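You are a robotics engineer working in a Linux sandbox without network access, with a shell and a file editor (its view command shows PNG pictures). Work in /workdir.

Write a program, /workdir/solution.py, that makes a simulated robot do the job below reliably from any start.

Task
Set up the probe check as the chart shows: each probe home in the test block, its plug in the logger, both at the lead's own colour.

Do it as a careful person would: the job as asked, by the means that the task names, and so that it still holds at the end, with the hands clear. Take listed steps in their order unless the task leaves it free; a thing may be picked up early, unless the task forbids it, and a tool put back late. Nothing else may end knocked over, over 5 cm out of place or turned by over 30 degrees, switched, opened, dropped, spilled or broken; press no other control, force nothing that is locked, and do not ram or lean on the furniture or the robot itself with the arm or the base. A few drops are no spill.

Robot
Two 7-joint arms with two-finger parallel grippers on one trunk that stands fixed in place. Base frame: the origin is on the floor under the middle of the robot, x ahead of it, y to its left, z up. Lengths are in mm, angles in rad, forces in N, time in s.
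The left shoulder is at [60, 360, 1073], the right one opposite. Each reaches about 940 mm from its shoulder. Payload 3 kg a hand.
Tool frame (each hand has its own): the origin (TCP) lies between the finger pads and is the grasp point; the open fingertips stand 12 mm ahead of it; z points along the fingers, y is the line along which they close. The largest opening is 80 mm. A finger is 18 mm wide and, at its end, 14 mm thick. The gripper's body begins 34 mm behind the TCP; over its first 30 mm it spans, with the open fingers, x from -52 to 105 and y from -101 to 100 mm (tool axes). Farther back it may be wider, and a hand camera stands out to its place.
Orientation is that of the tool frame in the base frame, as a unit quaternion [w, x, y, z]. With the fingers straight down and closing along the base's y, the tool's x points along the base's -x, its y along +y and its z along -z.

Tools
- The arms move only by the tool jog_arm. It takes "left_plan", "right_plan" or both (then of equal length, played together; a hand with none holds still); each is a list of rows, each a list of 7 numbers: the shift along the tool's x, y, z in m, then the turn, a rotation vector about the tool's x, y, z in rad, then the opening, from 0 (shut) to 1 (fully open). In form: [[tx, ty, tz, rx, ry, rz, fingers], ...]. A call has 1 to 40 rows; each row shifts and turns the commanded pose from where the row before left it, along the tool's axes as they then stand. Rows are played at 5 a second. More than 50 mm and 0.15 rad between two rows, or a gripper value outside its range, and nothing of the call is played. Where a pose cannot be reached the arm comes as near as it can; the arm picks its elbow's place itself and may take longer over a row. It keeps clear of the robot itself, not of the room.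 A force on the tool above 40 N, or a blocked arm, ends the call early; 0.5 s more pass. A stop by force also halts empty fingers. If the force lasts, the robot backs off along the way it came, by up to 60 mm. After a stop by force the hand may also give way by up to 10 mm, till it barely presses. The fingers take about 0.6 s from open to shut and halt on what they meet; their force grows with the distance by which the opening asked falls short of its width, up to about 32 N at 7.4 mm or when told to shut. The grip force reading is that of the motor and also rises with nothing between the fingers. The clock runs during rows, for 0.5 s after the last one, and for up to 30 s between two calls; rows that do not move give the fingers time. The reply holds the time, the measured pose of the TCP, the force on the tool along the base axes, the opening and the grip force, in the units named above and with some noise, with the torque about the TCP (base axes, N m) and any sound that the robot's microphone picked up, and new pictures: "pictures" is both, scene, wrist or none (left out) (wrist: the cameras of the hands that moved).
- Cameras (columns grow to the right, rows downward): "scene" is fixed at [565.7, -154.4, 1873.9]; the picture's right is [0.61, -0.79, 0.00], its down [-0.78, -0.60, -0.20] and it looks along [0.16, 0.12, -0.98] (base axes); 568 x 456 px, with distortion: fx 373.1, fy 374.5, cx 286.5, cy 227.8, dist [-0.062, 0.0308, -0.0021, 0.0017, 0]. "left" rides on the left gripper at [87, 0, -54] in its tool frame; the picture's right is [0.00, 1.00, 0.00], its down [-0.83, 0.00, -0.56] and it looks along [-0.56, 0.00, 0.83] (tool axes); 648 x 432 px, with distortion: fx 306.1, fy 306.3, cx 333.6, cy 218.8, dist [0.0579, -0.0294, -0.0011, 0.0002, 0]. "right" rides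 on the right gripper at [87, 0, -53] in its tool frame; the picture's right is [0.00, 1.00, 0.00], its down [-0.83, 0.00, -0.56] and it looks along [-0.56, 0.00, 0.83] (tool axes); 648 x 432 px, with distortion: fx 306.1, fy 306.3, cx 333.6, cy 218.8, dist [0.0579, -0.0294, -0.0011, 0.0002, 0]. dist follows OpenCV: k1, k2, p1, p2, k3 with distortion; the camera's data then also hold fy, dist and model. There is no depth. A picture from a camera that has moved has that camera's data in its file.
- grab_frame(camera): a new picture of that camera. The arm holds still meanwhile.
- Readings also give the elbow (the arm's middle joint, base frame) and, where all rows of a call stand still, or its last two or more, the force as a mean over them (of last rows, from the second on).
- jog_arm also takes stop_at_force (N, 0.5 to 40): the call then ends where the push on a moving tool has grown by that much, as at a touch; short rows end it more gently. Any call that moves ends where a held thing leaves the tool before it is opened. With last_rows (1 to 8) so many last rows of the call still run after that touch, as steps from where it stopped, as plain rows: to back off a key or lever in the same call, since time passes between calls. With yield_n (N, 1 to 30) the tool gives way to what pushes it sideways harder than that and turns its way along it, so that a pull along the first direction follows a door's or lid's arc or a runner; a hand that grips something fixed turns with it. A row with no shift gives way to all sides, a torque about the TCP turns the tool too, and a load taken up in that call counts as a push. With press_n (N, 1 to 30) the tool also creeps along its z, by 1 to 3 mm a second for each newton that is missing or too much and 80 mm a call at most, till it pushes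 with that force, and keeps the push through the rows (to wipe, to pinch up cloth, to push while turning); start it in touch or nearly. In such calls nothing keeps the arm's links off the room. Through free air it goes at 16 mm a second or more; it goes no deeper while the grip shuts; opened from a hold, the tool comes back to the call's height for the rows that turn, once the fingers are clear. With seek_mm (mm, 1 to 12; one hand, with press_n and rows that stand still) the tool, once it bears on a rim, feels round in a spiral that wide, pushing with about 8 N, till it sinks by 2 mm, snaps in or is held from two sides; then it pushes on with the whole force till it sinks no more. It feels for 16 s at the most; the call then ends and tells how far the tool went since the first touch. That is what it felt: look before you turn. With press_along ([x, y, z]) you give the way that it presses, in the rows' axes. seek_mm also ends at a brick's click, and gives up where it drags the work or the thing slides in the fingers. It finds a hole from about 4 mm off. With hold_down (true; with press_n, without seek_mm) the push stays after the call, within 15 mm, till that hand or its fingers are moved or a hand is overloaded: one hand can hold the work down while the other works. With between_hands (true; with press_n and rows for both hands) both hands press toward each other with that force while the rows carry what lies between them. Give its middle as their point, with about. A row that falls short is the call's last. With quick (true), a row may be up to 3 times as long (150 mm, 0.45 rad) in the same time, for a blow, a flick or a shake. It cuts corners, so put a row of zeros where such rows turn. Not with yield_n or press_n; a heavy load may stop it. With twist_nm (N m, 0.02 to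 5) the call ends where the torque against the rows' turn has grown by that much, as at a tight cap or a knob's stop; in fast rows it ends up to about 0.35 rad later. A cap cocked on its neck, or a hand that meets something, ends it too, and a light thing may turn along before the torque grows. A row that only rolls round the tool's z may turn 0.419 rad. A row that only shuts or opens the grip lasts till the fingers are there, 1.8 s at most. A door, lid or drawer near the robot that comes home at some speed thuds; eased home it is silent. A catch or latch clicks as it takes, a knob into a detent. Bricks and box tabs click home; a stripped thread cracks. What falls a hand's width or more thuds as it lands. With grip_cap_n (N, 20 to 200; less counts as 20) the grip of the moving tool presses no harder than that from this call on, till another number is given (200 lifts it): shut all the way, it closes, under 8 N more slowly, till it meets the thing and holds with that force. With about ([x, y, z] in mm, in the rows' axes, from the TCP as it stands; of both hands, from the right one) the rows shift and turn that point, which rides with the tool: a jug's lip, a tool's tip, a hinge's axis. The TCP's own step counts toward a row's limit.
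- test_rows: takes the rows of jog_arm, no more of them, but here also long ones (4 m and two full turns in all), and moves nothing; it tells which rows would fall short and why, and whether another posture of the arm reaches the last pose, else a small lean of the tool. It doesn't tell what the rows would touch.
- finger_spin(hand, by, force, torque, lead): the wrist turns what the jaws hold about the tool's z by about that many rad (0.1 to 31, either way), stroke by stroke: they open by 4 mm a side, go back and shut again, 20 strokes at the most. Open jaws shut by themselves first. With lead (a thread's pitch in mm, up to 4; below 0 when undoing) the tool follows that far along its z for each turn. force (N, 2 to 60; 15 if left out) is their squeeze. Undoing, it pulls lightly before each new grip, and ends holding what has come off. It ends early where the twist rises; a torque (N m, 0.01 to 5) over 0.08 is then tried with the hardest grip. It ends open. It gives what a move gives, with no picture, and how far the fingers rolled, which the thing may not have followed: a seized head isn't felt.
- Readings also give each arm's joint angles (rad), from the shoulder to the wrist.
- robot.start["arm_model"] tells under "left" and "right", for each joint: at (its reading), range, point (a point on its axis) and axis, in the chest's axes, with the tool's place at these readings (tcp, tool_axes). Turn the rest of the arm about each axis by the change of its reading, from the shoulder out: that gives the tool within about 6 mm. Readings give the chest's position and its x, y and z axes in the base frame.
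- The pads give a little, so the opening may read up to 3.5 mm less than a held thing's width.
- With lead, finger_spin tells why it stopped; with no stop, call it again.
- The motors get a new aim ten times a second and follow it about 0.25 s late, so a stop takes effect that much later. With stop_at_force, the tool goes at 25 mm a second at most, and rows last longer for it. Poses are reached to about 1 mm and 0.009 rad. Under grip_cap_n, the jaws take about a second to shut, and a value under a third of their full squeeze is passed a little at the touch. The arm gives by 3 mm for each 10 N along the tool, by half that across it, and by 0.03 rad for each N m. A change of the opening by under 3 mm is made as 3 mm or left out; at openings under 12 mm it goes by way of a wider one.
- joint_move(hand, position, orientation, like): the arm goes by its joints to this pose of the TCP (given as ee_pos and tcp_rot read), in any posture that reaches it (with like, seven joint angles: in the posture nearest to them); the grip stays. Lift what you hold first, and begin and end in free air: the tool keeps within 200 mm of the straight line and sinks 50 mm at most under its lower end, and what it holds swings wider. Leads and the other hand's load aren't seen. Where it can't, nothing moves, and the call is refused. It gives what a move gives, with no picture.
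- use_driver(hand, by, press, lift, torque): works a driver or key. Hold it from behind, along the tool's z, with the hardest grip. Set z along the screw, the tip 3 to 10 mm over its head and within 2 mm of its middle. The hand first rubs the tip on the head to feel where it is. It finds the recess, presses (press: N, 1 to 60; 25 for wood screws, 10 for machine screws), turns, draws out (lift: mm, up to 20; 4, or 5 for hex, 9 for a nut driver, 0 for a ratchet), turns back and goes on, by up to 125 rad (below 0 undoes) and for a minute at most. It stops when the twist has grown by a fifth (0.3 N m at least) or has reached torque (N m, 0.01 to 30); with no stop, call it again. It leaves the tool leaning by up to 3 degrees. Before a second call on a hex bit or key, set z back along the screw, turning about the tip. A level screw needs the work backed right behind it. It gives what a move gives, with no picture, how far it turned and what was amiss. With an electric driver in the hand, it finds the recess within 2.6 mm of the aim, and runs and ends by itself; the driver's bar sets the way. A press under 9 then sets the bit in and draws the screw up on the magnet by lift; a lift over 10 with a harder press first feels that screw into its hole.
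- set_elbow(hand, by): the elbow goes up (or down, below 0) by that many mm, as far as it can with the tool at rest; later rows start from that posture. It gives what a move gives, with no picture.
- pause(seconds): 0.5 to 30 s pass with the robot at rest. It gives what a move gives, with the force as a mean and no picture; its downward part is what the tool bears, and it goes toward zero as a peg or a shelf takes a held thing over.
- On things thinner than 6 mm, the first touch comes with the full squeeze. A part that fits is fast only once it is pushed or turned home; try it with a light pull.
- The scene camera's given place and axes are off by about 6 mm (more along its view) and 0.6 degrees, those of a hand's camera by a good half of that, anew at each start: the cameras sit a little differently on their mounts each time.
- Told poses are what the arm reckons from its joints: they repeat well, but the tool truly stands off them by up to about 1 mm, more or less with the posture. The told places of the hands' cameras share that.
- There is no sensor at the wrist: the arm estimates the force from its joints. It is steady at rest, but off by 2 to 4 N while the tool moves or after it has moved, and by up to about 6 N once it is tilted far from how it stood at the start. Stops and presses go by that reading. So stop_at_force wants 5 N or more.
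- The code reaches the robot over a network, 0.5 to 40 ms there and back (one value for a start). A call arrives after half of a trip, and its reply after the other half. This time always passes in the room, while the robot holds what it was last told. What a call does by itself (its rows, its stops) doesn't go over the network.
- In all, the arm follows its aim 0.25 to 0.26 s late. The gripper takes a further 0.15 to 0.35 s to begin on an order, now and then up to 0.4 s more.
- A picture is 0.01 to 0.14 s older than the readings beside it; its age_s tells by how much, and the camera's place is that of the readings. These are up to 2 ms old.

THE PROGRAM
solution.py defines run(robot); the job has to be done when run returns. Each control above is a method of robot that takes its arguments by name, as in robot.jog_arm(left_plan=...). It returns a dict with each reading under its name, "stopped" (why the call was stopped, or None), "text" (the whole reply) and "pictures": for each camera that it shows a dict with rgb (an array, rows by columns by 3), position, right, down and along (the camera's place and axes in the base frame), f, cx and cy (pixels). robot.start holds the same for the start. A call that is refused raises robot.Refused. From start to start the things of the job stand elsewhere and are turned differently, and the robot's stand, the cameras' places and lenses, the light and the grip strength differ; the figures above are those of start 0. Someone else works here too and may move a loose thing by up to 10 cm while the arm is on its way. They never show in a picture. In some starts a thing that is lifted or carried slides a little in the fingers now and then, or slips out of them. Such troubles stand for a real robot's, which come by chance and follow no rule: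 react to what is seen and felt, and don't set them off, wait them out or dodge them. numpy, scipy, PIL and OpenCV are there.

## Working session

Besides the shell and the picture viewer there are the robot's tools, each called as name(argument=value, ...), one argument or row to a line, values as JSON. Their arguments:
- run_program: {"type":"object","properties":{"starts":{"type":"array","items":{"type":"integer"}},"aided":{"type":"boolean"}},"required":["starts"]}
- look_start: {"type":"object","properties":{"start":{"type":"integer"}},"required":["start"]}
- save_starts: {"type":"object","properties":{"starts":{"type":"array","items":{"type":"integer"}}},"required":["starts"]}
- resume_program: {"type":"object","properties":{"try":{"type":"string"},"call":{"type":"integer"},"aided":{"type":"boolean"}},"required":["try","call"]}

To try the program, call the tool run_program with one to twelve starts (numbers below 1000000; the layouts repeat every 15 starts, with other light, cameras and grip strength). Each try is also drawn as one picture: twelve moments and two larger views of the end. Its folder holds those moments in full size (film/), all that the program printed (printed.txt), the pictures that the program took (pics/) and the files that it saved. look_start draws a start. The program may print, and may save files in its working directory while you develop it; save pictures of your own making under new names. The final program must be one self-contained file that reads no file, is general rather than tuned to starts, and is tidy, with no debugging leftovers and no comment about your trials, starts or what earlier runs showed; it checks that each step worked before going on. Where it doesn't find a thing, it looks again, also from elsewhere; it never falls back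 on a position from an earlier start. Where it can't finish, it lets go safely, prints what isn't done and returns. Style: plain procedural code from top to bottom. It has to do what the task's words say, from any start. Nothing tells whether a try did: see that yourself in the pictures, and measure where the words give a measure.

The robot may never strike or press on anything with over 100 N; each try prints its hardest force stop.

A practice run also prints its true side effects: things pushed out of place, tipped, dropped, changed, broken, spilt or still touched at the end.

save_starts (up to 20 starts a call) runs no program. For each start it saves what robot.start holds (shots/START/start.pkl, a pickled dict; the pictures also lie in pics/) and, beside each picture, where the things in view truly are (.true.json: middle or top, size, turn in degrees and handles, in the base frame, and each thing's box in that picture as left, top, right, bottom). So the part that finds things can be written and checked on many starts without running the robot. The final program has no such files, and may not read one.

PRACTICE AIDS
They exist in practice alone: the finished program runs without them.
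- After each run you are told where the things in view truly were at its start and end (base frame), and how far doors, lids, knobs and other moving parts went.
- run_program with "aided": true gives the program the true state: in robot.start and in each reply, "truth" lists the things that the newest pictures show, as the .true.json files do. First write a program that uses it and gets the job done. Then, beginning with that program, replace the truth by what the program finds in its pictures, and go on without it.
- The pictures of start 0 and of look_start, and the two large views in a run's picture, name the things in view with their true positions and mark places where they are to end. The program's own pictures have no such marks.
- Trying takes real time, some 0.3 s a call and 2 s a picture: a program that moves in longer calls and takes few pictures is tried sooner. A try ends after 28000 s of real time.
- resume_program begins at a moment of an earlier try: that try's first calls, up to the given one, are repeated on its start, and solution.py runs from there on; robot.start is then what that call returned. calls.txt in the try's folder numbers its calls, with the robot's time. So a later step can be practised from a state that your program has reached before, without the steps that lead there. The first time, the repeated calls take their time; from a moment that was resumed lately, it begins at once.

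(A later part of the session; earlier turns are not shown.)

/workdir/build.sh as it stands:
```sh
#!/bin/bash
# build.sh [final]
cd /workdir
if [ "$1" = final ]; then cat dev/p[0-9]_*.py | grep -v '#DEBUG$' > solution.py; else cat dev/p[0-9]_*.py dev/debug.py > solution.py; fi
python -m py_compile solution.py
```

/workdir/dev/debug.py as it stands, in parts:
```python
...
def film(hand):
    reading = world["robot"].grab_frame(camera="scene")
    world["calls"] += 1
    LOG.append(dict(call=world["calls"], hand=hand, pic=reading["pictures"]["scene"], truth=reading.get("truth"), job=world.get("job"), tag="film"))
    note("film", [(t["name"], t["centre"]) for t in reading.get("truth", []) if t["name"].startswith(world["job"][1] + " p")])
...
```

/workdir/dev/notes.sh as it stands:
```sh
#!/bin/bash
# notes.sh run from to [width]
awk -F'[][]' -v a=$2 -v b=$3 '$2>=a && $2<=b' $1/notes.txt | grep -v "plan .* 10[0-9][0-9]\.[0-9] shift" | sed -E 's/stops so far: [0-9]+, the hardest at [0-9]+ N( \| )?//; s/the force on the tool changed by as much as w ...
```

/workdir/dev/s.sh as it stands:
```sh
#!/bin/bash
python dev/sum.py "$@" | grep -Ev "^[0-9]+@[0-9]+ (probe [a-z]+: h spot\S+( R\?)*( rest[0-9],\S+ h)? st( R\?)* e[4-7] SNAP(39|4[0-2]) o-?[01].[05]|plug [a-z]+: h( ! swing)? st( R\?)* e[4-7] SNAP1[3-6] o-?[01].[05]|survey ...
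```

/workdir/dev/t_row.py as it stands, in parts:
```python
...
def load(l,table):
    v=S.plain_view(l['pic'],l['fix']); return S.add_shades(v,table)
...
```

run_program(
  starts=[87,117,120,111,106,109,114,108,107,110],
  aided=true,
)

```text
start 87: the program ran to its end; ended at 1522 s after 609 calls; force stops 1, the hardest at 40 N; side effects: none; picture: runs/032_start87/film.png
truly, at the start (base frame, mm): red lead middle [706.0, 295.0, 743.0]; red probe middle [729.0, 163.0, 747.0], turned 16.0 degrees; red plug middle [759.0, 195.0, 746.0], turned 18.0 degrees; blue lead middle [829.0, -405.0, 743.0]; blue probe middle [888.0, -286.0, 747.0], turned 147.0 degrees; blue plug middle [908.0, -324.0, 746.0], turned -35.0 degrees; green lead middle [552.0, 360.0, 743.0]; green probe middle [585.0, 231.0, 747.0], turned -157.0 degrees; green plug middle [615.0, 266.0, 746.0], turned 23.0 degrees; yellow lead middle [640.0, -409.0, 743.0]; yellow probe middle [653.0, -276.0, 747.0], turned 166.0 degrees; yellow plug middle [686.0, -305.0, 746.0], turned -14.0 degrees; white lead middle [832.0, 328.0, 743.0]; white probe middle [844.0, 195.0, 747.0], turned -166.0 degrees; white plug middle [880.0, 225.0, 746.0], turned 14.0 degrees; brown lead middle [750.0, -460.0, 743.0]
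truly, at the end (base frame, mm): red lead middle [622.0, 103.0, 769.0]; red probe middle [657.0, 54.0, 762.0], turned -90.0 degrees; red plug middle [753.0, 62.0, 820.0], turned 90.0 degrees; blue lead middle [628.0, 78.0, 771.0]; blue probe middle [658.0, 22.0, 762.0], turned 91.0 degrees; blue plug middle [752.0, 30.0, 820.0], turned 92.0 degrees; green lead middle [614.0, 35.0, 775.0]; green probe middle [658.0, -10.0, 762.0], turned 93.0 degrees; green plug middle [753.0, -2.0, 820.0], turned 92.0 degrees; yellow lead middle [618.0, 10.0, 771.0]; yellow probe middle [659.0, -42.0, 762.0], turned 91.0 degrees; yellow plug middle [753.0, -34.0, 820.0], turned 90.0 degrees; white lead middle [636.0, -130.0, 778.0]; white probe middle [660.0, -74.0, 762.0], turned 91.0 degrees; white plug middle [753.0, -66.0, 820.0], turned 90.0 degrees; brown lead middle [619.0, -147.0, 772.0]
All probes and plugs are home.

start 117: the program ran to its end; ended at 1495 s after 589 calls; force stops 1, the hardest at 40 N; side effects: none; picture: runs/032_start117/film.png
truly, at the start (base frame, mm): red lead middle [706.0, 295.0, 743.0]; red probe middle [729.0, 164.0, 747.0], turned 16.0 degrees; red plug middle [759.0, 195.0, 746.0], turned 18.0 degrees; blue lead middle [829.0, -405.0, 743.0]; blue probe middle [888.0, -286.0, 747.0], turned 147.0 degrees; blue plug middle [908.0, -324.0, 746.0], turned -35.0 degrees; green lead middle [552.0, 361.0, 743.0]; green probe middle [584.0, 231.0, 747.0], turned -157.0 degrees; green plug middle [615.0, 266.0, 746.0], turned 23.0 degrees; yellow lead middle [640.0, -409.0, 743.0]; yellow probe middle [653.0, -276.0, 747.0], turned 166.0 degrees; yellow plug middle [686.0, -305.0, 746.0], turned -14.0 degrees; white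 lead middle [832.0, 328.0, 743.0]; white probe middle [844.0, 195.0, 747.0], turned -166.0 degrees; white plug middle [880.0, 225.0, 746.0], turned 14.0 degrees; brown lead middle [750.0, -459.0, 743.0]
truly, at the end (base frame, mm): red lead middle [625.0, 111.0, 769.0]; red probe middle [668.0, 66.0, 762.0], turned -92.0 degrees; red plug middle [753.0, 62.0, 820.0], turned -91.0 degrees; blue lead middle [636.0, 87.0, 769.0]; blue probe middle [668.0, 34.0, 762.0], turned 90.0 degrees; blue plug middle [753.0, 30.0, 820.0], turned 92.0 degrees; green lead middle [621.0, 44.0, 773.0]; green probe middle [666.0, 2.0, 762.0], turned -94.0 degrees; green plug middle [753.0, -2.0, 820.0], turned -95.0 degrees; yellow lead middle [633.0, 25.0, 773.0]; yellow probe middle [667.0, -30.0, 762.0], turned 89.0 degrees; yellow plug middle [753.0, -34.0, 820.0], turned 90.0 degrees; white lead middle [623.0, -113.0, 776.0]; white probe middle [666.0, -62.0, 762.0], turned 89.0 degrees; white plug middle [753.0, -66.0, 820.0], turned 89.0 degrees; brown lead middle [617.0, -137.0, 771.0]
All probes and plugs are home.

start 120: the program ran to its end; ended at 1519 s after 617 calls; force stops 1, the hardest at 40 N; side effects: none; picture: runs/032_start120/film.png
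truly, at the start (base frame, mm): red lead middle [753.0, 319.0, 743.0]; red probe middle [718.0, 191.0, 747.0], turned -7.0 degrees; red plug middle [759.0, 206.0, 746.0], turned -7.0 degrees; blue lead middle [903.0, -279.0, 743.0]; blue probe middle [884.0, -147.0, 747.0], turned -180.0 degrees; blue plug middle [922.0, -167.0, 746.0], turned 0.0 degrees; green lead middle [545.0, 278.0, 743.0]; green probe middle [570.0, 146.0, 747.0], turned -160.0 degrees; green plug middle [603.0, 180.0, 746.0], turned 20.0 degrees; yellow lead middle [681.0, -386.0, 743.0]; yellow probe middle [644.0, -258.0, 747.0], turned -170.0 degrees; yellow plug middle [685.0, -273.0, 746.0], turned -176.0 degrees; white lead middle [848.0, 341.0, 743.0]; white probe middle [881.0, 211.0, 747.0], turned -157.0 degrees; white plug middle [911.0, 247.0, 746.0], turned 23.0 degrees; brown lead middle [738.0, -379.0, 743.0]
truly, at the end (base frame, mm): red lead middle [604.0, 139.0, 767.0]; red probe middle [654.0, 98.0, 762.0], turned 93.0 degrees; red plug middle [737.0, 106.0, 820.0], turned -93.0 degrees; blue lead middle [616.0, 64.0, 778.0]; blue probe middle [655.0, 66.0, 762.0], turned -88.0 degrees; blue plug middle [738.0, 74.0, 820.0], turned -92.0 degrees; green lead middle [602.0, 74.0, 771.0]; green probe middle [656.0, 34.0, 762.0], turned -89.0 degrees; green plug middle [739.0, 42.0, 820.0], turned -98.0 degrees; yellow lead middle [605.0, 47.0, 772.0]; yellow probe middle [657.0, 2.0, 762.0], turned 93.0 degrees; yellow plug middle [741.0, 10.0, 820.0], turned 93.0 degrees; white lead middle [632.0, -90.0, 778.0]; white probe middle [658.0, -30.0, 762.0], turned 92.0 degrees; white plug middle [741.0, -22.0, 820.0], turned 91.0 degrees; brown lead middle [617.0, -109.0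, 772.0]
All probes and plugs are home.

start 111: the program ran to its end; ended at 1489 s after 602 calls; force stops 0; side effects: none; picture: runs/032_start111/film.png
truly, at the start (base frame, mm): red lead middle [738.0, 326.0, 743.0]; red probe middle [722.0, 194.0, 747.0], turned 0.0 degrees; red plug middle [760.0, 215.0, 746.0], turned -180.0 degrees; blue lead middle [808.0, -398.0, 743.0]; blue probe middle [818.0, -265.0, 747.0], turned 169.0 degrees; blue plug middle [853.0, -294.0, 746.0], turned 167.0 degrees; green lead middle [593.0, 251.0, 743.0]; green probe middle [564.0, 121.0, 747.0], turned 177.0 degrees; green plug middle [607.0, 139.0, 746.0], turned -3.0 degrees; yellow lead middle [652.0, -420.0, 743.0]; yellow probe middle [650.0, -287.0, 747.0], turned 173.0 degrees; yellow plug middle [686.0, -312.0, 746.0], turned -7.0 degrees; white lead middle [800.0, 344.0, 743.0]; white probe middle [807.0, 209.0, 747.0], turned -166.0 degrees; white plug middle [843.0, 239.0, 746.0], turned 14.0 degrees; brown lead middle [761.0, -403.0, 743.0]
truly, at the end (base frame, mm): red lead middle [623.0, 92.0, 767.0]; red probe middle [681.0, 48.0, 762.0], turned 91.0 degrees; red plug middle [754.0, 60.0, 820.0], turned 94.0 degrees; blue lead middle [639.0, 75.0, 765.0]; blue probe middle [681.0, 16.0, 762.0], turned 90.0 degrees; blue plug middle [754.0, 28.0, 820.0], turned 91.0 degrees; green lead middle [623.0, 31.0, 769.0]; green probe middle [681.0, -16.0, 762.0], turned -91.0 degrees; green plug middle [754.0, -4.0, 820.0], turned -125.0 degrees; yellow lead middle [632.0, 11.0, 773.0]; yellow probe middle [681.0, -48.0, 762.0], turned 90.0 degrees; yellow plug middle [755.0, -36.0, 820.0], turned -155.0 degrees; white lead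 middle [642.0, -130.0, 784.0]; white probe middle [681.0, -80.0, 762.0], turned 90.0 degrees; white plug middle [755.0, -68.0, 820.0], turned 91.0 degrees; brown lead middle [625.0, -150.0, 779.0]
All probes and plugs are home.

start 106: the program ran to its end; ended at 1504 s after 602 calls; force stops 0; side effects: none; picture: runs/032_start106/film.png
truly, at the start (base frame, mm): red lead middle [738.0, 347.0, 743.0]; red probe middle [732.0, 214.0, 747.0], turned 5.0 degrees; red plug middle [768.0, 238.0, 746.0], turned 5.0 degrees; blue lead middle [797.0, -369.0, 743.0]; blue probe middle [830.0, -240.0, 747.0], turned 158.0 degrees; blue plug middle [858.0, -273.0, 746.0], turned -22.0 degrees; green lead middle [562.0, 364.0, 743.0]; green probe middle [567.0, 230.0, 747.0], turned -169.0 degrees; green plug middle [604.0, 259.0, 746.0], turned 11.0 degrees; yellow lead middle [664.0, -366.0, 743.0]; yellow probe middle [640.0, -235.0, 747.0], turned -176.0 degrees; yellow plug middle [679.0, -253.0, 746.0], turned 4.0 degrees; white lead middle [895.0, 375.0, 743.0]; white probe middle [846.0, 252.0, 747.0], turned 165.0 degrees; white plug middle [893.0, 261.0, 746.0], turned -15.0 degrees; brown lead middle [723.0, -389.0, 743.0]
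truly, at the end (base frame, mm): red lead middle [607.0, 122.0, 783.0]; red probe middle [666.0, 111.0, 762.0], turned 93.0 degrees; red plug middle [744.0, 102.0, 820.0], turned 90.0 degrees; blue lead middle [620.0, 119.0, 778.0]; blue probe middle [667.0, 79.0, 762.0], turned 91.0 degrees; blue plug middle [743.0, 70.0, 820.0], turned 89.0 degrees; green lead middle [605.0, 79.0, 782.0]; green probe middle [667.0, 47.0, 762.0], turned -90.0 degrees; green plug middle [743.0, 38.0, 820.0], turned 92.0 degrees; yellow lead middle [637.0, 37.0, 786.0]; yellow probe middle [667.0, 15.0, 762.0], turned 91.0 degrees; yellow plug middle [742.0, 6.0, 820.0], turned -92.0 degrees; white lead middle [618.0, -71.0, 776.0]; white probe middle [669.0, -17.0, 762.0], turned 91.0 degrees; white plug middle [741.0, -26.0, 820.0], turned -89.0 degrees; brown lead middle [613.0, -96.0, 769.0]
All probes and plugs are home.

start 109: the program ran to its end; ended at 1457 s after 594 calls; force stops 0; side effects: none; picture: runs/032_start109/film.png
truly, at the start (base frame, mm): red lead middle [746.0, 356.0, 743.0]; red probe middle [722.0, 224.0, 747.0], turned -2.0 degrees; red plug middle [762.0, 244.0, 746.0], turned -2.0 degrees; blue lead middle [895.0, -389.0, 743.0]; blue probe middle [869.0, -258.0, 747.0], turned -177.0 degrees; blue plug middle [908.0, -276.0, 746.0], turned 3.0 degrees; green lead middle [592.0, 322.0, 743.0]; green probe middle [567.0, 191.0, 747.0], turned 179.0 degrees; green plug middle [610.0, 210.0, 746.0], turned -1.0 degrees; yellow lead middle [631.0, -406.0, 743.0]; yellow probe middle [664.0, -277.0, 747.0], turned 157.0 degrees; yellow plug middle [692.0, -310.0, 746.0], turned -23.0 degrees; white lead middle [846.0,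 361.0, 743.0]; white probe middle [852.0, 227.0, 747.0], turned -168.0 degrees; white plug middle [889.0, 256.0, 746.0], turned 12.0 degrees; brown lead middle [816.0, -320.0, 743.0]
truly, at the end (base frame, mm): red lead middle [598.0, 142.0, 767.0]; red probe middle [653.0, 95.0, 762.0], turned 94.0 degrees; red plug middle [736.0, 124.0, 820.0], turned 99.0 degrees; blue lead middle [620.0, 130.0, 766.0]; blue probe middle [654.0, 63.0, 762.0], turned 93.0 degrees; blue plug middle [738.0, 92.0, 820.0], turned 94.0 degrees; green lead middle [601.0, 81.0, 771.0]; green probe middle [656.0, 31.0, 762.0], turned -88.0 degrees; green plug middle [739.0, 60.0, 820.0], turned 95.0 degrees; yellow lead middle [609.0, 59.0, 771.0]; yellow probe middle [657.0, -1.0, 762.0], turned 93.0 degrees; yellow plug middle [741.0, 28.0, 820.0], turned 94.0 degrees; white lead middle [631.0, -79.0, 780.0]; white probe middle [659.0, -33.0, 762.0], turned 93.0 degrees; white plug middle [743.0, -4.0, 820.0], turned 91.0 degrees; brown lead middle [622.0, -103.0, 773.0]
All probes and plugs are home.

start 114: the program ran to its end; ended at 1485 s after 603 calls; force stops 0; side effects: none; picture: runs/032_start114/film.png
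truly, at the start (base frame, mm): red lead middle [753.0, 358.0, 743.0]; red probe middle [727.0, 227.0, 747.0], turned -2.0 degrees; red plug middle [765.0, 245.0, 746.0], turned -178.0 degrees; blue lead middle [901.0, -375.0, 743.0]; blue probe middle [859.0, -248.0, 747.0], turned -170.0 degrees; blue plug middle [900.0, -262.0, 746.0], turned 10.0 degrees; green lead middle [571.0, 303.0, 743.0]; green probe middle [553.0, 171.0, 747.0], turned -179.0 degrees; green plug middle [595.0, 192.0, 746.0], turned 1.0 degrees; yellow lead middle [673.0, -354.0, 743.0]; yellow probe middle [650.0, -223.0, 747.0], turned -178.0 degrees; yellow plug middle [689.0, -242.0, 746.0], turned 2.0 degrees; white lead middle [780.0, 359.0, 745.0]; white probe middle [837.0, 229.0, 747.0], turned 27.0 degrees; white plug middle [847.0, 284.0, 746.0], turned 21.0 degrees; brown lead middle [746.0, -368.0, 743.0]
truly, at the end (base frame, mm): red lead middle [615.0, 171.0, 766.0]; red probe middle [651.0, 128.0, 762.0], turned 91.0 degrees; red plug middle [748.0, 124.0, 820.0], turned 89.0 degrees; blue lead middle [630.0, 137.0, 771.0]; blue probe middle [651.0, 96.0, 762.0], turned -90.0 degrees; blue plug middle [747.0, 93.0, 820.0], turned 86.0 degrees; green lead middle [612.0, 109.0, 771.0]; green probe middle [651.0, 64.0, 762.0], turned -92.0 degrees; green plug middle [746.0, 61.0, 820.0], turned 89.0 degrees; yellow lead middle [621.0, 89.0, 779.0]; yellow probe middle [650.0, 32.0, 762.0], turned 89.0 degrees; yellow plug middle [745.0, 28.0, 820.0], turned 89.0 degrees; white lead middle [610.0, -50.0, 777.0]; white probe middle [650.0, 0.0, 762.0], turned -91.0 degrees; white plug middle [744.0, -4.0, 820.0], turned 88.0 degrees; brown lead middle [609.0, -80.0,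 772.0]
All probes and plugs are home.

start 108: the program ran to its end; ended at 1496 s after 586 calls; force stops 1, the hardest at 40 N; side effects: none; picture: runs/032_start108/film.png
truly, at the start (base frame, mm): red lead middle [753.0, 487.0, 743.0]; red probe middle [720.0, 357.0, 747.0], turned -6.0 degrees; red plug middle [761.0, 373.0, 746.0], turned -6.0 degrees; blue lead middle [902.0, -289.0, 743.0]; blue probe middle [840.0, -171.0, 747.0], turned -160.0 degrees; blue plug middle [883.0, -178.0, 746.0], turned 19.0 degrees; green lead middle [564.0, 408.0, 743.0]; green probe middle [560.0, 275.0, 747.0], turned -172.0 degrees; green plug middle [599.0, 300.0, 746.0], turned 7.0 degrees; yellow lead middle [608.0, -260.0, 743.0]; yellow probe middle [650.0, -133.0, 747.0], turned 154.0 degrees; yellow plug middle [676.0, -168.0, 746.0], turned -26.0 degrees; white lead middle [872.0, 484.0, 743.0]; white probe middle [813.0, 365.0, 747.0], turned 160.0 degrees; white plug middle [860.0, 369.0, 746.0], turned -20.0 degrees; brown lead middle [760.0, -302.0, 743.0]
truly, at the end (base frame, mm): red lead middle [623.0, 254.0, 767.0]; red probe middle [667.0, 202.0, 762.0], turned 89.0 degrees; red plug middle [760.0, 219.0, 820.0], turned 130.0 degrees; blue lead middle [634.0, 232.0, 766.0]; blue probe middle [666.0, 170.0, 762.0], turned 89.0 degrees; blue plug middle [758.0, 187.0, 820.0], turned 87.0 degrees; green lead middle [620.0, 190.0, 770.0]; green probe middle [665.0, 138.0, 762.0], turned -92.0 degrees; green plug middle [757.0, 155.0, 820.0], turned 90.0 degrees; yellow lead middle [627.0, 166.0, 772.0]; yellow probe middle [664.0, 106.0, 762.0], turned -90.0 degrees; yellow plug middle [755.0, 123.0, 820.0], turned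 99.0 degrees; white lead middle [639.0, 25.0, 780.0]; white probe middle [663.0, 74.0, 762.0], turned 89.0 degrees; white plug middle [753.0, 91.0, 820.0], turned 86.0 degrees; brown lead middle [622.0, 4.0, 777.0]
All probes and plugs are home.

start 107: the program ran to its end; ended at 1468 s after 595 calls; force stops 1, the hardest at 40 N; side effects: none; picture: runs/032_start107/film.png
truly, at the start (base frame, mm): red lead middle [763.0, 364.0, 743.0]; red probe middle [730.0, 234.0, 747.0], turned -6.0 degrees; red plug middle [770.0, 251.0, 746.0], turned -6.0 degrees; blue lead middle [832.0, -366.0, 743.0]; blue probe middle [826.0, -233.0, 747.0], turned 174.0 degrees; blue plug middle [862.0, -257.0, 746.0], turned -6.0 degrees; green lead middle [534.0, 311.0, 743.0]; green probe middle [550.0, 178.0, 747.0], turned -164.0 degrees; green plug middle [583.0, 209.0, 746.0], turned -164.0 degrees; yellow lead middle [630.0, -251.0, 743.0]; yellow probe middle [601.0, -121.0, 747.0], turned -176.0 degrees; yellow plug middle [641.0, -138.0, 746.0], turned 4.0 degrees; white lead middle [877.0, 364.0, 743.0]; white probe middle [862.0, 231.0, 747.0], turned -177.0 degrees; white plug middle [903.0, 254.0, 746.0], turned 3.0 degrees; brown lead middle [750.0, -361.0, 743.0]
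truly, at the end (base frame, mm): red lead middle [608.0, 149.0, 768.0]; red probe middle [662.0, 106.0, 762.0], turned 92.0 degrees; red plug middle [743.0, 120.0, 820.0], turned -129.0 degrees; blue lead middle [617.0, 126.0, 770.0]; blue probe middle [663.0, 74.0, 762.0], turned 92.0 degrees; blue plug middle [744.0, 88.0, 820.0], turned 93.0 degrees; green lead middle [608.0, 86.0, 775.0]; green probe middle [664.0, 42.0, 762.0], turned -89.0 degrees; green plug middle [746.0, 56.0, 820.0], turned -101.0 degrees; yellow lead middle [617.0, 65.0, 779.0]; yellow probe middle [665.0, 10.0, 762.0], turned 92.0 degrees; yellow plug middle [747.0, 24.0, 820.0], turned 93.0 degrees; white lead middle [637.0, -77.0, 779.0]; white probe middle [665.0, -22.0, 762.0], turned 92.0 degrees; white plug middle [749.0, -8.0, 820.0], turned 92.0 degrees; brown lead middle [625.0, -98.0, 773.0]
All probes and plugs are home.

start 110: the program ran to its end; ended at 1491 s after 585 calls; force stops 0; side effects: none; picture: runs/032_start110/film.png
truly, at the start (base frame, mm): red lead middle [742.0, 376.0, 743.0]; red probe middle [723.0, 244.0, 747.0], turned 0.0 degrees; red plug middle [762.0, 264.0, 746.0], turned 0.0 degrees; blue lead middle [890.0, -356.0, 743.0]; blue probe middle [890.0, -223.0, 747.0], turned 172.0 degrees; blue plug middle [925.0, -249.0, 746.0], turned -8.0 degrees; green lead middle [558.0, 340.0, 743.0]; green probe middle [547.0, 207.0, 747.0], turned -176.0 degrees; green plug middle [587.0, 230.0, 746.0], turned 4.0 degrees; yellow lead middle [669.0, -357.0, 743.0]; yellow probe middle [650.0, -225.0, 747.0], turned -180.0 degrees; yellow plug middle [688.0, -245.0, 746.0], turned 0.0 degrees; white lead middle [827.0, 351.0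, 743.0]; white probe middle [819.0, 218.0, 747.0], turned -174.0 degrees; white plug middle [859.0, 243.0, 746.0], turned 6.0 degrees; brown lead middle [730.0, -377.0, 743.0]
truly, at the end (base frame, mm): red lead middle [614.0, 155.0, 767.0]; red probe middle [659.0, 105.0, 762.0], turned 92.0 degrees; red plug middle [751.0, 122.0, 820.0], turned 102.0 degrees; blue lead middle [621.0, 120.0, 768.0]; blue probe middle [659.0, 73.0, 762.0], turned -88.0 degrees; blue plug middle [748.0, 90.0, 820.0], turned 83.0 degrees; green lead middle [610.0, 93.0, 770.0]; green probe middle [659.0, 41.0, 762.0], turned -90.0 degrees; green plug middle [746.0, 58.0, 820.0], turned -102.0 degrees; yellow lead middle [612.0, 68.0, 778.0]; yellow probe middle [660.0, 9.0, 762.0], turned 92.0 degrees; yellow plug middle [744.0, 26.0, 820.0], turned 87.0 degrees; white lead middle [621.0, -67.0, 782.0]; white probe middle [661.0, -23.0, 762.0], turned 91.0 degrees; white plug middle [742.0, -6.0, 820.0], turned 86.0 degrees; brown lead middle [616.0, -93.0, 772.0]
All probes and plugs are home.
```

```bash
cd /workdir && W=500 dev/s.sh runs/032_* | sed -E "s/! places \[[^]]*\]//" | cut -c1-330; cat dev/t_moved.py | head -30
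```

```text
## runs/032_start106
314@783 probe white: h spot[658,-210],2.9 rest2,572,-16 h st e6 no40 ! deep 39.0 e5 SNAP40 o-1.0
385@950 plug blue: ! places [('blu', 221, 0, 0), ('red', 363, 1, 0), ('yel', 202, 0, 0), ('gre', 307, 0, 1) h st e6 SNAP16 o-0.5
412@1022 plug red: ! places [('red', 363, 1, 0), ('yel', 202, 0, 0), ('gre', 307, 0, 1) h st e5 SNAP15 o0.0
438@1088 plug red: ! places [('red', 360, 0, 0), ('gre', 305, 0, 1) h st e5 SNAP15 o-0.5
464@1152 plug green: ! places [('gre', 305, 0, 0) h st e5 SNAP15 o-0.5
490@1215 plug white: ! places [('whi', 209, 0, 0), ('bro', 286, 0, 0), ('pur', 257, 0, 0), ('ora', 355, 1, 0) h st e5 SNAP15 o-0.5
517@1284 plug brown: ! places [('bro', 286, 0, 0), ('pur', 257, 0, 0), ('ora', 355, 0, 0) h st e5 SNAP15 o-0.5
543@1347 plug purple: ! places [('pur', 258, 0, 0), ('ora', 355, 0, 0) h st e4 SNAP15 o-0.5
569@1416 plug orange: ! places [('ora', 355, 0, 0) h st e5 SNAP15 o-0.5
## runs/032_start107
229@557 probe red: h spot[606,374],0.2 st e5 F40257 SNAP41 o-1.0
370@906 plug blue: ! places [('blu', 219, 0, 0), ('red', 362, 1, 0), ('yel', 239, 0, 0), ('gre', 300, 0, 0) h st e5 SNAP15 o-0.5
397@970 plug red: ! places [('red', 362, 0, 0), ('yel', 239, 0, 0), ('gre', 300, 0, 0) h st e5 SNAP15 o-0.5
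423@1031 plug yellow: ! places [('yel', 240, 0, 0), ('gre', 300, 0, 0) h ! aside 49.0 [ 4. 15. 0. h st e5 SNAP15 o0.0
457@1113 plug green: ! places [('gre', 300, 0, 0) h st e5 SNAP15 o-0.5
483@1178 plug white: ! places [('whi', 194, 0, 0), ('bro', 276, 0, 0), ('pur', 270, 1, 0), ('ora', 361, 1, 0) h st e5 SNAP16 o-0.5
510@1244 plug brown: ! places [('bro', 276, 0, 0), ('pur', 269, 0, 0), ('ora', 361, 0, 0) h st e4 SNAP15 o-1.0
536@1311 plug purple: ! places [('pur', 270, 0, 0), ('ora', 361, 0, 0) h st H? e3 SNAP14 o-0.5
562@1381 plug orange: ! places [('ora', 360, 0, 0) h st e5 SNAP15 o-1.5
## runs/032_start108
306@765 probe blue: h spot[616,250],7.2 rest9,560,62 h ! aside 36.0 [-4. 19. 0. h st R? R? R? e5 SNAP41 o-1.5
365@927 plug blue: ! places [('blu', 167, 0, 0), ('red', 365, 1, 0), ('yel', 255, 0, 0), ('gre', 302, 0, 0) h st e5 SNAP15 o-0.5
391@986 plug red: ! places [('red', 365, 0, 0), ('yel', 257, 0, 0), ('gre', 302, 0, 0) h st e5 SNAP16 o-1.0
417@1056 plug yellow: ! places [('yel', 256, 0, 0), ('gre', 302, 0, 0) h st e5 SNAP15 o-0.5
443@1122 plug green: ! places [('gre', 301, 0, 0) h st e4 SNAP15 o-0.5
469@1190 plug white: ! places [('whi', 210, 0, 0), ('bro', 300, 0, 0), ('pur', 223, 0, 1), ('ora', 304, 1, 0) h st e5 SNAP15 F40495 o-0.5
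499@1269 plug brown: ! places [('bro', 299, 0, 0), ('pur', 223, 0, 1), ('ora', 304, 1, 0) h st e6 SNAP16 o-1.0
527@1343 plug purple: ! places [('pur', 223, 0, 0), ('ora', 304, 1, 0) h st e5 SNAP15 o-0.5
553@1403 plug orange: ! places [('ora', 303, 0, 0) h st R? e5 SNAP15 o-1.0
## runs/032_start109
369@915 plug blue: ! places [('blu', 272, 0, 0), ('red', 347, 1, 0), ('yel', 201, 0, 0), ('gre', 299, 0, 1) h st e7 SNAP17 o-0.5
396@980 plug red: ! places [('red', 347, 1, 0), ('yel', 201, 0, 1), ('gre', 303, 0, 1) h ! run up [6.3 6.9 6.3 3.6 1.3 0. 0.  st e4 SNAP15 o0.0
423@1039 plug red: ! places [('red', 347, 0, 0), ('gre', 303, 0, 1) h st e5 SNAP15 o-0.5
449@1100 plug green: ! places [('gre', 292, 0, 0) h st e5 SNAP15 o-0.5
475@1162 plug white: ! places [('whi', 195, 0, 0), ('bro', 268, 0, 0), ('pur', 274, 1, 0), ('ora', 307, 1, 0) h st e5 SNAP16 o-0.5
502@1230 plug brown: ! places [('bro', 268, 0, 0), ('pur', 274, 0, 0), ('ora', 307, 0, 0) h st e5 SNAP15 o0.0
528@1290 plug purple: ! places [('pur', 274, 0, 0), ('ora', 307, 0, 0) h ! aside 26.0 [ 3. 13. 0. h st e5 SNAP13 o0.0
561@1369 plug orange: ! places [('ora', 304, 0, 0) h st e5 SNAP15 o0.5
## runs/032_start110
268@657 probe white: h H? spot[656,-212],3.1 rest3,566,-22 h st e5 SNAP39 o1.0
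317@788 probe blue: h spot[668,200],4.2 rest42,596,158 h st e6 SNAP41 o-0.5
368@929 plug blue: ! places [('blu', 214, 0, 0), ('red', 365, 1, 0), ('yel', 248, 0, 0), ('gre', 305, 0, 1) h st e5 SNAP15 o-0.5
394@995 plug red: ! places [('red', 366, 0, 0), ('yel', 248, 0, 0), ('gre', 305, 0, 1) h st e5 SNAP15 o-1.0
420@1058 plug yellow: ! places [('yel', 248, 0, 0), ('gre', 305, 0, 0) h st e5 SNAP15 o-0.5
447@1123 plug green: ! places [('gre', 305, 0, 0) h st e5 SNAP16 o-0.5
473@1190 plug white: ! places [('whi', 219, 0, 1), ('bro', 284, 0, 0), ('pur', 275, 0, 0), ('ora', 393, 1, 0) h st e6 SNAP16 o-0.5
500@1260 plug white: ! places [('whi', 220, 0, 0), ('pur', 275, 0, 0), ('ora', 393, 1, 0) h st e5 SNAP15 o-0.5
526@1329 plug purple: ! places [('pur', 275, 0, 0), ('ora', 392, 0, 0) h st e5 SNAP15 o0.0
552@1392 plug orange: ! places [('ora', 392, 0, 0) h st R? R? e5 SNAP15 o0.0
## runs/032_start111
369@908 plug blue: ! places [('blu', 233, 0, 0), ('red', 369, 0, 0), ('yel', 299, 0, 0), ('gre', 301, 0, 1) h st e6 SNAP15 o-0.5
395@966 plug red: ! places [('red', 369, 0, 0), ('yel', 299, 0, 0), ('gre', 301, 0, 1) h st e5 SNAP15 o0.0
421@1027 plug yellow: ! places [('yel', 299, 0, 0), ('gre', 301, 0, 0) h st e5 SNAP15 o0.0
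447@1097 plug green: ! places [('gre', 301, 0, 0) h st e5 SNAP16 o-0.5
473@1161 plug white: ! places [('whi', 181, 0, 0), ('bro', 291, 0, 0), ('pur', 262, 1, 0), ('ora', 299, 1, 0) h st e6 no12 ! deep 12.0 e5 SNAP16 o-0.5
517@1269 plug brown: ! places [('bro', 291, 0, 0), ('pur', 262, 0, 0), ('ora', 299, 0, 0) h st e6 SNAP16 o-1.0
543@1335 plug purple: ! places [('pur', 262, 0, 0), ('ora', 298, 0, 0) h st e5 SNAP16 o-1.0
569@1398 plug orange: ! places [('ora', 298, 0, 0) h st e5 SNAP15 o-0.5
## runs/032_start114
93@244 probe purple: h spot[584,-258],1.2 rest3,560,-52 h st e6 SNAP43 o-1.0
269@658 probe white: h h spot[666,-188],3.4 rest38,560,2 h st e6 SNAP41 o-1.0
320@796 probe blue: h spot[662,206],6.1 rest7,584,176 h ! aside 43.0 [ 3. -15. 0. h st e6 SNAP41 o-1.0
379@947 plug blue: ! places [('blu', 201, 0, 0), ('red', 397, 1, 0), ('yel', 220, 0, 0), ('gre', 283, 0, 0) h st e6 SNAP17 o-0.5
405@1009 plug red: ! places [('red', 397, 0, 0), ('yel', 233, 0, 0), ('gre', 283, 0, 0) h st e5 SNAP15 o-0.5
431@1073 plug yellow: ! places [('yel', 233, 0, 0), ('gre', 283, 0, 0) h ! aside 65.0 [-2. 17. 0. h st e5 SNAP15 o0.0
465@1149 plug green: ! places [('gre', 282, 0, 0) h st e5 SNAP15 o-0.5
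491@1207 plug white: ! places [('whi', 180, 0, 0), ('bro', 268, 0, 0), ('pur', 279, 1, 0), ('ora', 363, 1, 0) h st e5 SNAP15 o0.0
518@1269 plug brown: ! places [('bro', 268, 0, 0), ('pur', 280, 0, 0), ('ora', 363, 0, 0) h st e5 SNAP16 o-0.5
544@1330 plug purple: ! places [('pur', 280, 0, 0), ('ora', 364, 0, 0) h st e5 SNAP16 o-1.0
570@1394 plug orange: ! places [('ora', 363, 0, 0) h st e5 SNAP15 o0.0
## runs/032_start117
19@56 probe orange: h spot[588,-348],1.7 st F4033 e5 SNAP40 o-1.0
55@147 probe purple: h spot[576,-392],2.3 reach63 st e6 SNAP41 o-1.0
179@452 probe red: h spot[650,290],2.2 h spot[608,338],0.1 st e6 SNAP40 o-1.5
370@935 plug blue: ! places [('blu', 307, 1, 0), ('red', 367, 1, 0), ('yel', 171, 0, 0), ('gre', 291, 0, 1) h st e5 SNAP15 o-0.5
397@996 plug blue: ! places [('blu', 307, 0, 0), ('red', 366, 0, 0), ('gre', 291, 0, 1) h st e5 SNAP15 o0.0
423@1062 plug red: ! places [('red', 366, 0, 0), ('gre', 291, 0, 1) h st e6 SNAP16 o-0.5
449@1126 plug green: ! places [('gre', 290, 0, 0) h st e5 SNAP16 o-0.5
475@1192 plug white: ! places [('whi', 257, 0, 1), ('bro', 299, 0, 0), ('pur', 371, 0, 0), ('ora', 277, 0, 0) h st e5 SNAP15 o-0.5
502@1266 plug white: ! places [('whi', 258, 0, 0), ('pur', 371, 0, 0), ('ora', 277, 0, 0) h st e5 SNAP15 o-1.0
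530@1338 plug purple: ! places [('pur', 371, 0, 0), ('ora', 279, 0, 0) h st e4 SNAP15 o-0.5
556@1404 plug orange: ! places [('ora', 279, 0, 0) h st e5 SNAP15 o0.5
## runs/032_start120
19@58 probe orange: h spot[594,-396],0.2 st F4033 e6 SNAP41 o-1.0
319@781 probe blue: h spot[858,-438],1.9 h spot[806,-348],2.0 h spot[636,232],2.1 rest7,584,68 h st e6 SNAP41 o-1.0
400@987 plug blue: ! places [('blu', 248, 0, 0), ('red', 352, 1, 0), ('yel', 208, 0, 0), ('gre', 296, 0, 0) h st e5 SNAP15 o-0.5
426@1046 plug red: ! places [('red', 352, 1, 0), ('yel', 208, 0, 0), ('gre', 296, 0, 0) h st e5 SNAP15 o-0.5
452@1104 plug red: ! places [('red', 336, 0, 0), ('gre', 296, 0, 1) h st e5 SNAP15 o-0.5
478@1166 plug green: ! places [('gre', 296, 0, 0) h st e5 SNAP15 o-0.5
504@1227 plug white: ! places [('whi', 180, 0, 0), ('bro', 286, 0, 0), ('pur', 245, 1, 1), ('ora', 352, 1, 0) h st e5 SNAP15 o1.0
531@1302 plug brown: ! places [('bro', 286, 0, 0), ('pur', 245, 0, 1), ('ora', 352, 0, 0) h st e5 SNAP15 o-1.0
557@1364 plug purple: ! places [('pur', 244, 0, 0), ('ora', 352, 0, 0) h st e4 SNAP15 o-1.0
584@1431 plug orange: ! places [('ora', 352, 0, 0) h st e5 SNAP15 o0.0
## runs/032_start87
56@151 probe purple: h spot[574,-400],2.5 reach64 st e6 SNAP41 o-1.0
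94@251 probe green: h spot[562,236],5.1 st e6 F40122 SNAP40 o0.0
184@454 probe red: h ! aside 73.0 [ 1. 16. 0. h ! refused False 23.5 h spot[610,336],0.1 st e6 SNAP41 o-1.0
325@796 probe blue: h spot[646,222],0.8 rest7,578,32 h ! aside 36.0 [15. 4. 0. h st e7 SNAP41 o-1.0
385@951 plug blue: ! places [('blu', 269, 1, 0), ('red', 401, 1, 0), ('yel', 167, 0, 0), ('gre', 302, 0, 0) h st e5 SNAP16 o-0.5
411@1010 plug blue: ! places [('blu', 268, 0, 0), ('red', 330, 0, 1), ('gre', 302, 0, 1) h st e5 SNAP15 o0.0
437@1073 plug red: ! places [('red', 330, 0, 1), ('gre', 302, 0, 1) h ! aside 133.0 [-14. 12. 0. h st e5 SNAP15 o0.0
471@1159 plug green: ! places [('gre', 309, 0, 0) h st e5 SNAP16 o-1.0
497@1227 plug white: ! places [('whi', 186, 0, 0), ('bro', 287, 0, 0), ('pur', 363, 1, 0), ('ora', 285, 1, 0) h st e5 SNAP15 o0.0
524@1295 plug brown: ! places [('bro', 287, 0, 0), ('pur', 364, 0, 0), ('ora', 285, 0, 0) h st e6 SNAP17 o-0.5
550@1363 plug purple: ! places [('pur', 364, 0, 0), ('ora', 285, 0, 0) h st e6 SNAP16 o-0.5
576@1426 plug orange: ! places [('ora', 285, 0, 0) h st R? e5 SNAP16 o0.0
import pickle,glob,sys,numpy as np,re
for run in sorted(sum((glob.glob(a) for a in sys.argv[1:]),[])):
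    try: L=pickle.load(open(run+'/log.pkl','rb'))
    except Exception: continue
    last={};touched=set()
    for l in L:
        job=l.get('job') or ('','')
        if l.get('tag')=='lifted': touched.add(job[1])
        for t in l.get('truth') or []:
            n=t['name']; c=t.get('centre') or t.get('top') or t.get('middle')
            if c is None: continue
            c=np.array(c,float)
            if n in last and n.split()[0] not in touched and np.linalg.norm(c-last[n][0])>8:
                print(run[5:],n,last[n][1],'->',l['call'],job,l.get('tag'),(c-last[n][0]).round())
            last[n]=(c,l['call'])
```

```bash
cd /workdir && for x in "117 33" "120 33" "107 257" "87 122" "108 495"; do set -- $x; echo "## $1"; dev/notes.sh runs/032_start$1 $(($2-2)) $(($2+2)) 260 | grep -v "row (\|hold \["; done; python dev/t_moved.py 'runs/032_*' | head -40
```

```text
## 117
[31] r 105.8 [582.3 -156. 836.2] [-0.9 5.4 0.] err [-0.4 0.2 -0.6] F [-1.7, 1.0, 0.4] o 12.2 
[31] steady [700.41 -21.2 804.05] 142 0 28 98.20923953085571
[32] l 111.4 [699.1 -16.3 814.5] [-0.9 -0.1 -30.6] err [-1.4 -1.1 0.4] F [-1.4, -0.2, 1.4] o 0.0 
[33] l 113.1 [701.2 -24.3 806.] [-0.9 0.1 -30.5] err [0.8 -3.1 7.9] F [-0.6, -3.4, 4.1] o 10.2 stopped in row 6 (left hand): the force on the tool passed its limit at 40 N (the readings are from after the stop); the commanded pose is now the measured one
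[34] l 115.0 [701.2 -19.9 802.7] [-0.7 0.7 -30.3] err F [-1.1, -1.7, 26.7] o 0.0 
[35] r 117.9 [597. -156.9 772.1] [-0.9 5.5 0.] err [-0.8 0.1 -0.1] F [-1.4, 0.2, 0.4] H[-1.0, -1.7, 26.6] o 12.2 
[35] offset [-15.67 0. -0.65] 0.5
## 120
[31] r 107.4 [574.4 -129.1 836.5] [1.2 11.8 -0.] err [-0.1 -0.5 0.5] F [0.2, 0.6, 2.4] o 12.4 
[31] steady [689.59 10.8 803.72] 142 0 28 123.99848063628622
[32] l 112.6 [691.7 17.5 816.1] [2. 0.2 -30.6] err [2.3 0.7 2.4] F [0.9, -2.9, -0.1] o 0.0 
[33] l 114.2 [689.4 7.2 805.8] [1.9 0.3 -30.4] err [-0.2 -3.6 8.1] F [-0.6, -5.6, 3.0] o 8.4 stopped in row 6 (left hand): the force on the tool passed its limit at 40 N (the readings are from after the stop); the commanded pose is now the measured one
[34] l 116.2 [689.5 11.2 803.] [2.1 0.7 -30.3] err F [-3.4, 2.2, 27.3] o 0.0 
[35] r 119.1 [590.3 -127.9 770.5] [1.3 10.7 0.1] err [0.3 -0. 0.2] F [1.0, 1.3, -0.7] H[-3.5, 2.1, 27.3] o 12.4 
[35] offset [-14.8 -0.25 -1.99] 1.4
## 107
[255] l 624.9 [630. 104.5 770.5] [1.5 11.4 0.1] err [-0.7 0.2 0.1] F [-6.1, 0.0, -0.7] H[-2.3, -0.2, 27.1] o 12.5 
[256] l 626.0 [632.5 104.5 770.2] [1.5 11.3 0.2] err [-2. -0.1 -0.3] F [-14.8, 1.9, 1.4] H[-1.6, 0.2, 26.4] o 12.5 
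[257] l 627.0 [636.3 104.6 769.8] [1.6 11.5 -0.] err [0.8 -0. -0.4] F [1.7, 1.3, -2.0] H[-1.9, 9.3, 10.1] o 12.5 stopped in row 2 (right hand): the force on the tool passed its limit at 40 N (the readings are from after the stop); the commanded pose is now the
[258] r 628.9 [698.5 -29.5 802.3] [1.1 1. 30.3] err F [-1.9, 2.4, 26.4] o 0.0 
[259] l 629.9 [636.2 104.7 769.8] [1.5 11.6 -0.] err [-3. -0.1 0.] F [-3.0, 0.8, 0.9] H[-1.2, 2.7, 25.8] o 12.5 
## 87
[120] l 317.8 [634.5 1.9 769.6] [-0.5 11.4 0.] err [-0.3 -0.1 -0.4] F [-6.0, 3.4, 3.2] H[-1.0, -0.3, 26.3] o 12.6 
[121] l 318.9 [635.8 2.2 769.9] [-0.6 11.1 0.1] err [-3.2 0.2 0.2] F [-12.0, 3.5, 2.3] H[-0.5, 0.2, 25.9] o 12.6 
[122] l 319.8 [638.1 2.3 769.4] [-0.7 11.1 0.1] err [-0.7 -0. -0.5] F [4.7, -1.2, -0.3] H[3.8, 3.7, 8.0] o 12.6 stopped in row 2 (right hand): the force on the tool passed its limit at 40 N (the readings are from after the stop); the commanded pose is now the 
[123] r 321.7 [699. -137.3 803.4] [-1.1 0.8 37.6] err F [-0.7, 2.2, 25.8] o 0.0 
[124] l 322.6 [638.1 2.2 769.4] [-0.6 11.1 0.2] err [-3. -0. 0.] F [-3.7, 2.4, 2.0] H[0.1, 2.3, 25.4] o 12.6 
## 108
[493] r 1257.8 [746.9 90.2 829.4] [-2.9 18.2 0.] err [-1.8 0.2 0.1] F [-16.6, -4.3, 5.5] H[6.2, -2.8, 24.6] o 11.9 
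[494] r 1258.7 [751.1 90. 829.2] [-2.8 18.2 -0.] err [1.2 0.3 -0.4] F [-13.0, -2.7, 5.3] H[6.0, -2.8, 24.9] o 11.9 heard: snap
[494] pushed [15.21 0.11 0.03]
[495] r 1259.8 [753.5 89.3 829.5] [-2.4 18.2 -0.1] err F [-5.3, -0.5, 4.0] o 19.1 stopped in row 1 (right hand): the force on the tool passed its limit at 40 N (the readings are from after the stop); the commanded pose is now the measured one
[496] l 1261.7 [801.9 289.8 968.6] [-2.7 0.7 -42.8] err [-0.1 0.4 -0.4] F [3.2, -3.0, -4.4] o 0.0 
[497] r 1263.2 [738.3 89.9 877.2] [-2.3 18.3 0.] err [0.4 -0.2 0.6] F [-1.7, 1.6, 2.6] o 18.9 
032_start111 blue lead 239 -> 244 ('probe', 'brown') high [-48.  35.  -1.]
032_start111 blue probe 239 -> 244 ('probe', 'brown') high [-4. 25.  1.]
032_start114 white lead 203 -> 208 ('probe', 'red') high [ -56. -125.   -3.]
032_start114 white probe 203 -> 208 ('probe', 'red') high [  5. -42.   1.]
032_start114 white plug 203 -> 208 ('probe', 'red') high [-14. -29.   0.]
032_start117 red lead 62 -> 67 ('probe', 'purple') high [-45. -87.   0.]
032_start117 red probe 62 -> 67 ('probe', 'purple') high [-17. -66.   0.]
032_start117 red plug 62 -> 67 ('probe', 'purple') high [ 29. -22.   1.]
032_start117 green plug 62 -> 67 ('probe', 'purple') high [-9.  4.  1.]
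032_start117 red lead 183 -> 190 ('probe', 'red') tugged [ 35. 104.   2.]
032_start117 red probe 183 -> 190 ('probe', 'red') tugged [-15. 160.   3.]
032_start117 red plug 183 -> 190 ('probe', 'red') tugged [-11.   9.   0.]
032_start117 red probe 190 -> 194 ('probe', 'red') search [-1. -9. -2.]
032_start120 blue lead 342 -> 349 ('probe', 'blue') tugged [-21. -54.   1.]
032_start120 blue probe 342 -> 349 ('probe', 'blue') tugged [ -43. -139.    0.]
032_start120 blue plug 342 -> 349 ('probe', 'blue') tugged [ 15. -14.   0.]
032_start120 blue probe 349 -> 353 ('probe', 'blue') search [-10.   5.   0.]
032_start87 red lead 63 -> 68 ('probe', 'purple') high [-42. -95.  -1.]
032_start87 red probe 63 -> 68 ('probe', 'purple') high [-22. -65.   0.]
032_start87 red plug 63 -> 68 ('probe', 'purple') high [ 38. -32.   1.]
032_start87 red lead 186 -> 194 ('probe', 'red') hover [14. 15.  0.]
032_start87 red lead 194 -> 202 ('probe', 'red') search [10.  8.  0.]
```

```bash
cd /workdir && python - <<'EOF'
from PIL import Image
im=Image.open('runs/032_start110/film.png'); print(im.size)
EOF
ls runs/032_start110/film | head -20; ls pics | head -30
```

```text
(1280, 1000)
00_0s.png
01_45s.png
02_104s.png
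03_154s.png
04_227s.png
05_325s.png
06_512s.png
07_711s.png
08_881s.png
09_1029s.png
10_1278s.png
11_1491s.png
a.png
b.png
c.png
m0.png
m10.png
m5.png
mid.png
```

View /workdir/runs/032_start110/film.png

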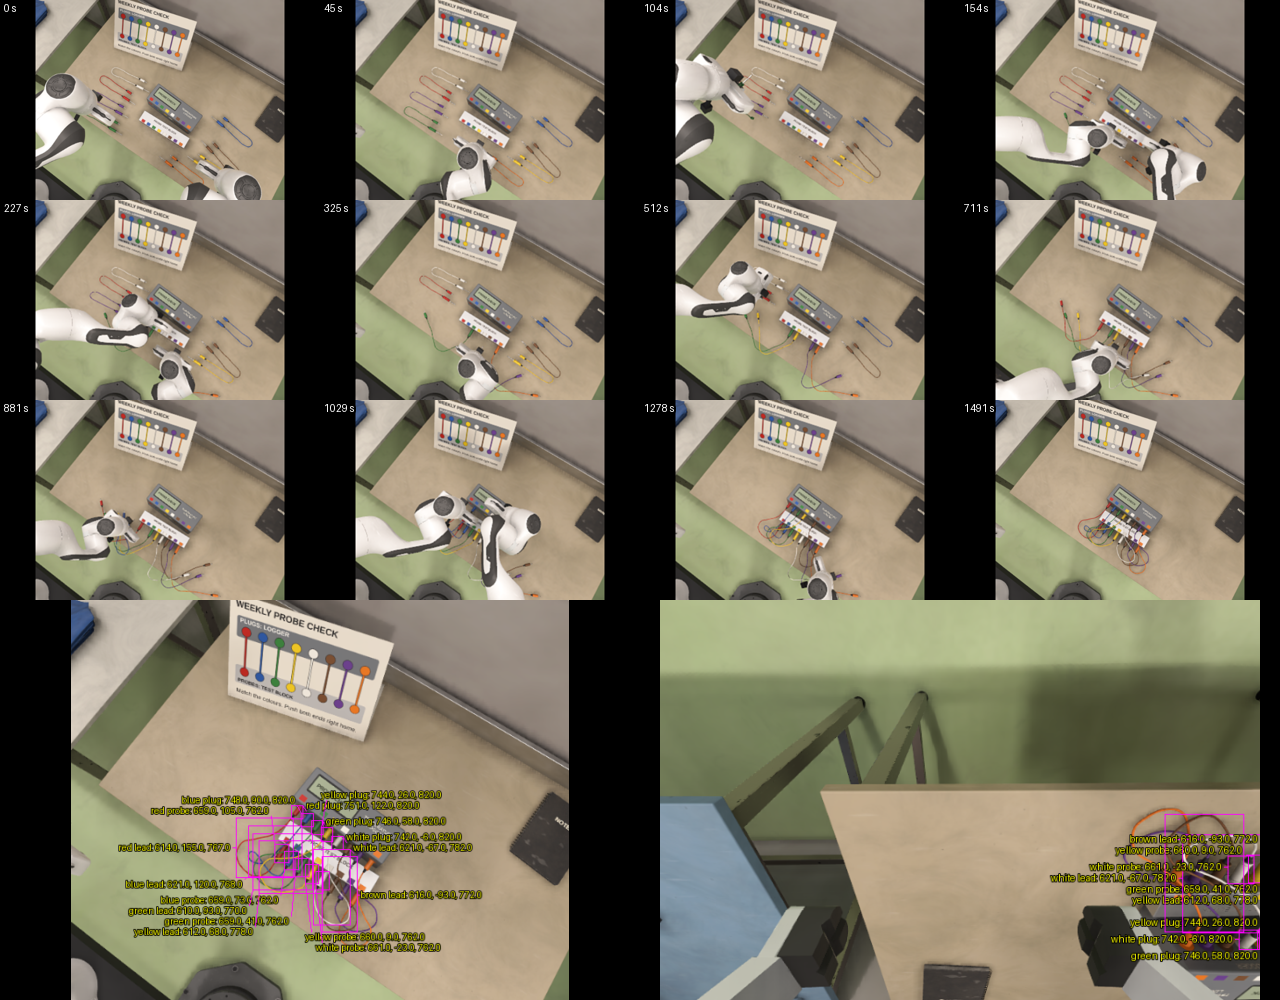

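```bash
cd /workdir && python - <<'EOF'
import pickle,glob,numpy as np
np.set_printoptions(precision=1,suppress=True)
for run in sorted(glob.glob('runs/032_*')):
    L=pickle.load(open(run+'/log.pkl','rb'))
    a=[l for l in L if l.get('tag')=='survey'][0]['rows']; b=L[-1]['rows']
    print(run,[(k,((b[k]-a[k])*[1,1,1,57.3])) for k in a])
EOF
mkdir -p dev/old11 && cp dev/p[1-4]_*.py dev/old11/ && ./build.sh final && cp solution.py dev/final_b.py && md5sum solution.py && grep -n "DEBUG\|note(\|tag(\|open(\|pickle\|FILM\|PROBES_ONLY\|resumed\|trace(hand" solution.py | grep -v "def note_\|note_wall\|note_clutter"; wc solution.py; awk 'length>140' solution.py | wc -l; grep -n "#" solution.py | grep -v "# ------"
```

```text
runs/032_start106 [('probe', array([ 4.4,  0.3, -0.5,  1.3])), ('plug', array([ 0.1,  0.1, -0.5,  0. ]))]
runs/032_start107 [('probe', array([ 2. , -0.5, -0.5,  0.3])), ('plug', array([ 0.4, -0.3, -0.4, -0. ]))]
runs/032_start108 [('probe', array([ 1. , -1. ,  0.1,  0.1])), ('plug', array([ 0. , -0.3, -0.1,  0. ]))]
runs/032_start109 [('probe', array([ 1.6,  0.4, -0.1,  0.1])), ('plug', array([ 0.2,  0.6, -0.4,  0. ]))]
runs/032_start110 [('probe', array([ 2.3, -0.2,  0.2, -0.3])), ('plug', array([ 0.1,  0.3, -0.1,  0. ]))]
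runs/032_start111 [('probe', array([-0. , -0.1,  0.1,  0.3])), ('plug', array([ 0. , -0. , -0.3,  0.1]))]
runs/032_start114 [('probe', array([ 1.8,  0. , -0.5,  0.8])), ('plug', array([ 0.5,  0. , -0.5, -0. ]))]
runs/032_start117 [('probe', array([ 1.2, -0.4,  0.4, -0. ])), ('plug', array([-0.6,  0.4,  0.7,  0.1]))]
runs/032_start120 [('probe', array([ 2.3, -0.5,  0.2,  0.2])), ('plug', array([-0. , -0.1, -0.1,  0.1]))]
runs/032_start87 [('probe', array([ -5.9, -12.9,  -0.2,   1.6])), ('plug', array([ 0.1, -0.2, -0.5,  0. ]))]
2b70120fc6f15ddcb87712491af40adf  solution.py
 1537 10669 80677 solution.py
2
22:# The block takes the probes, the logger the plugs: height of the sockets, of the top above them, and so on.
27:# Half length and radius of an end's grip, length of its pin, how deep that goes in freely, and how high to aim it.
33:# Hue in degrees and its tolerance, range of saturation, range of log brightness: all against the bare table.
1091:    # A loop may hang on the fingers, and would drag the units along on a longer way.
```

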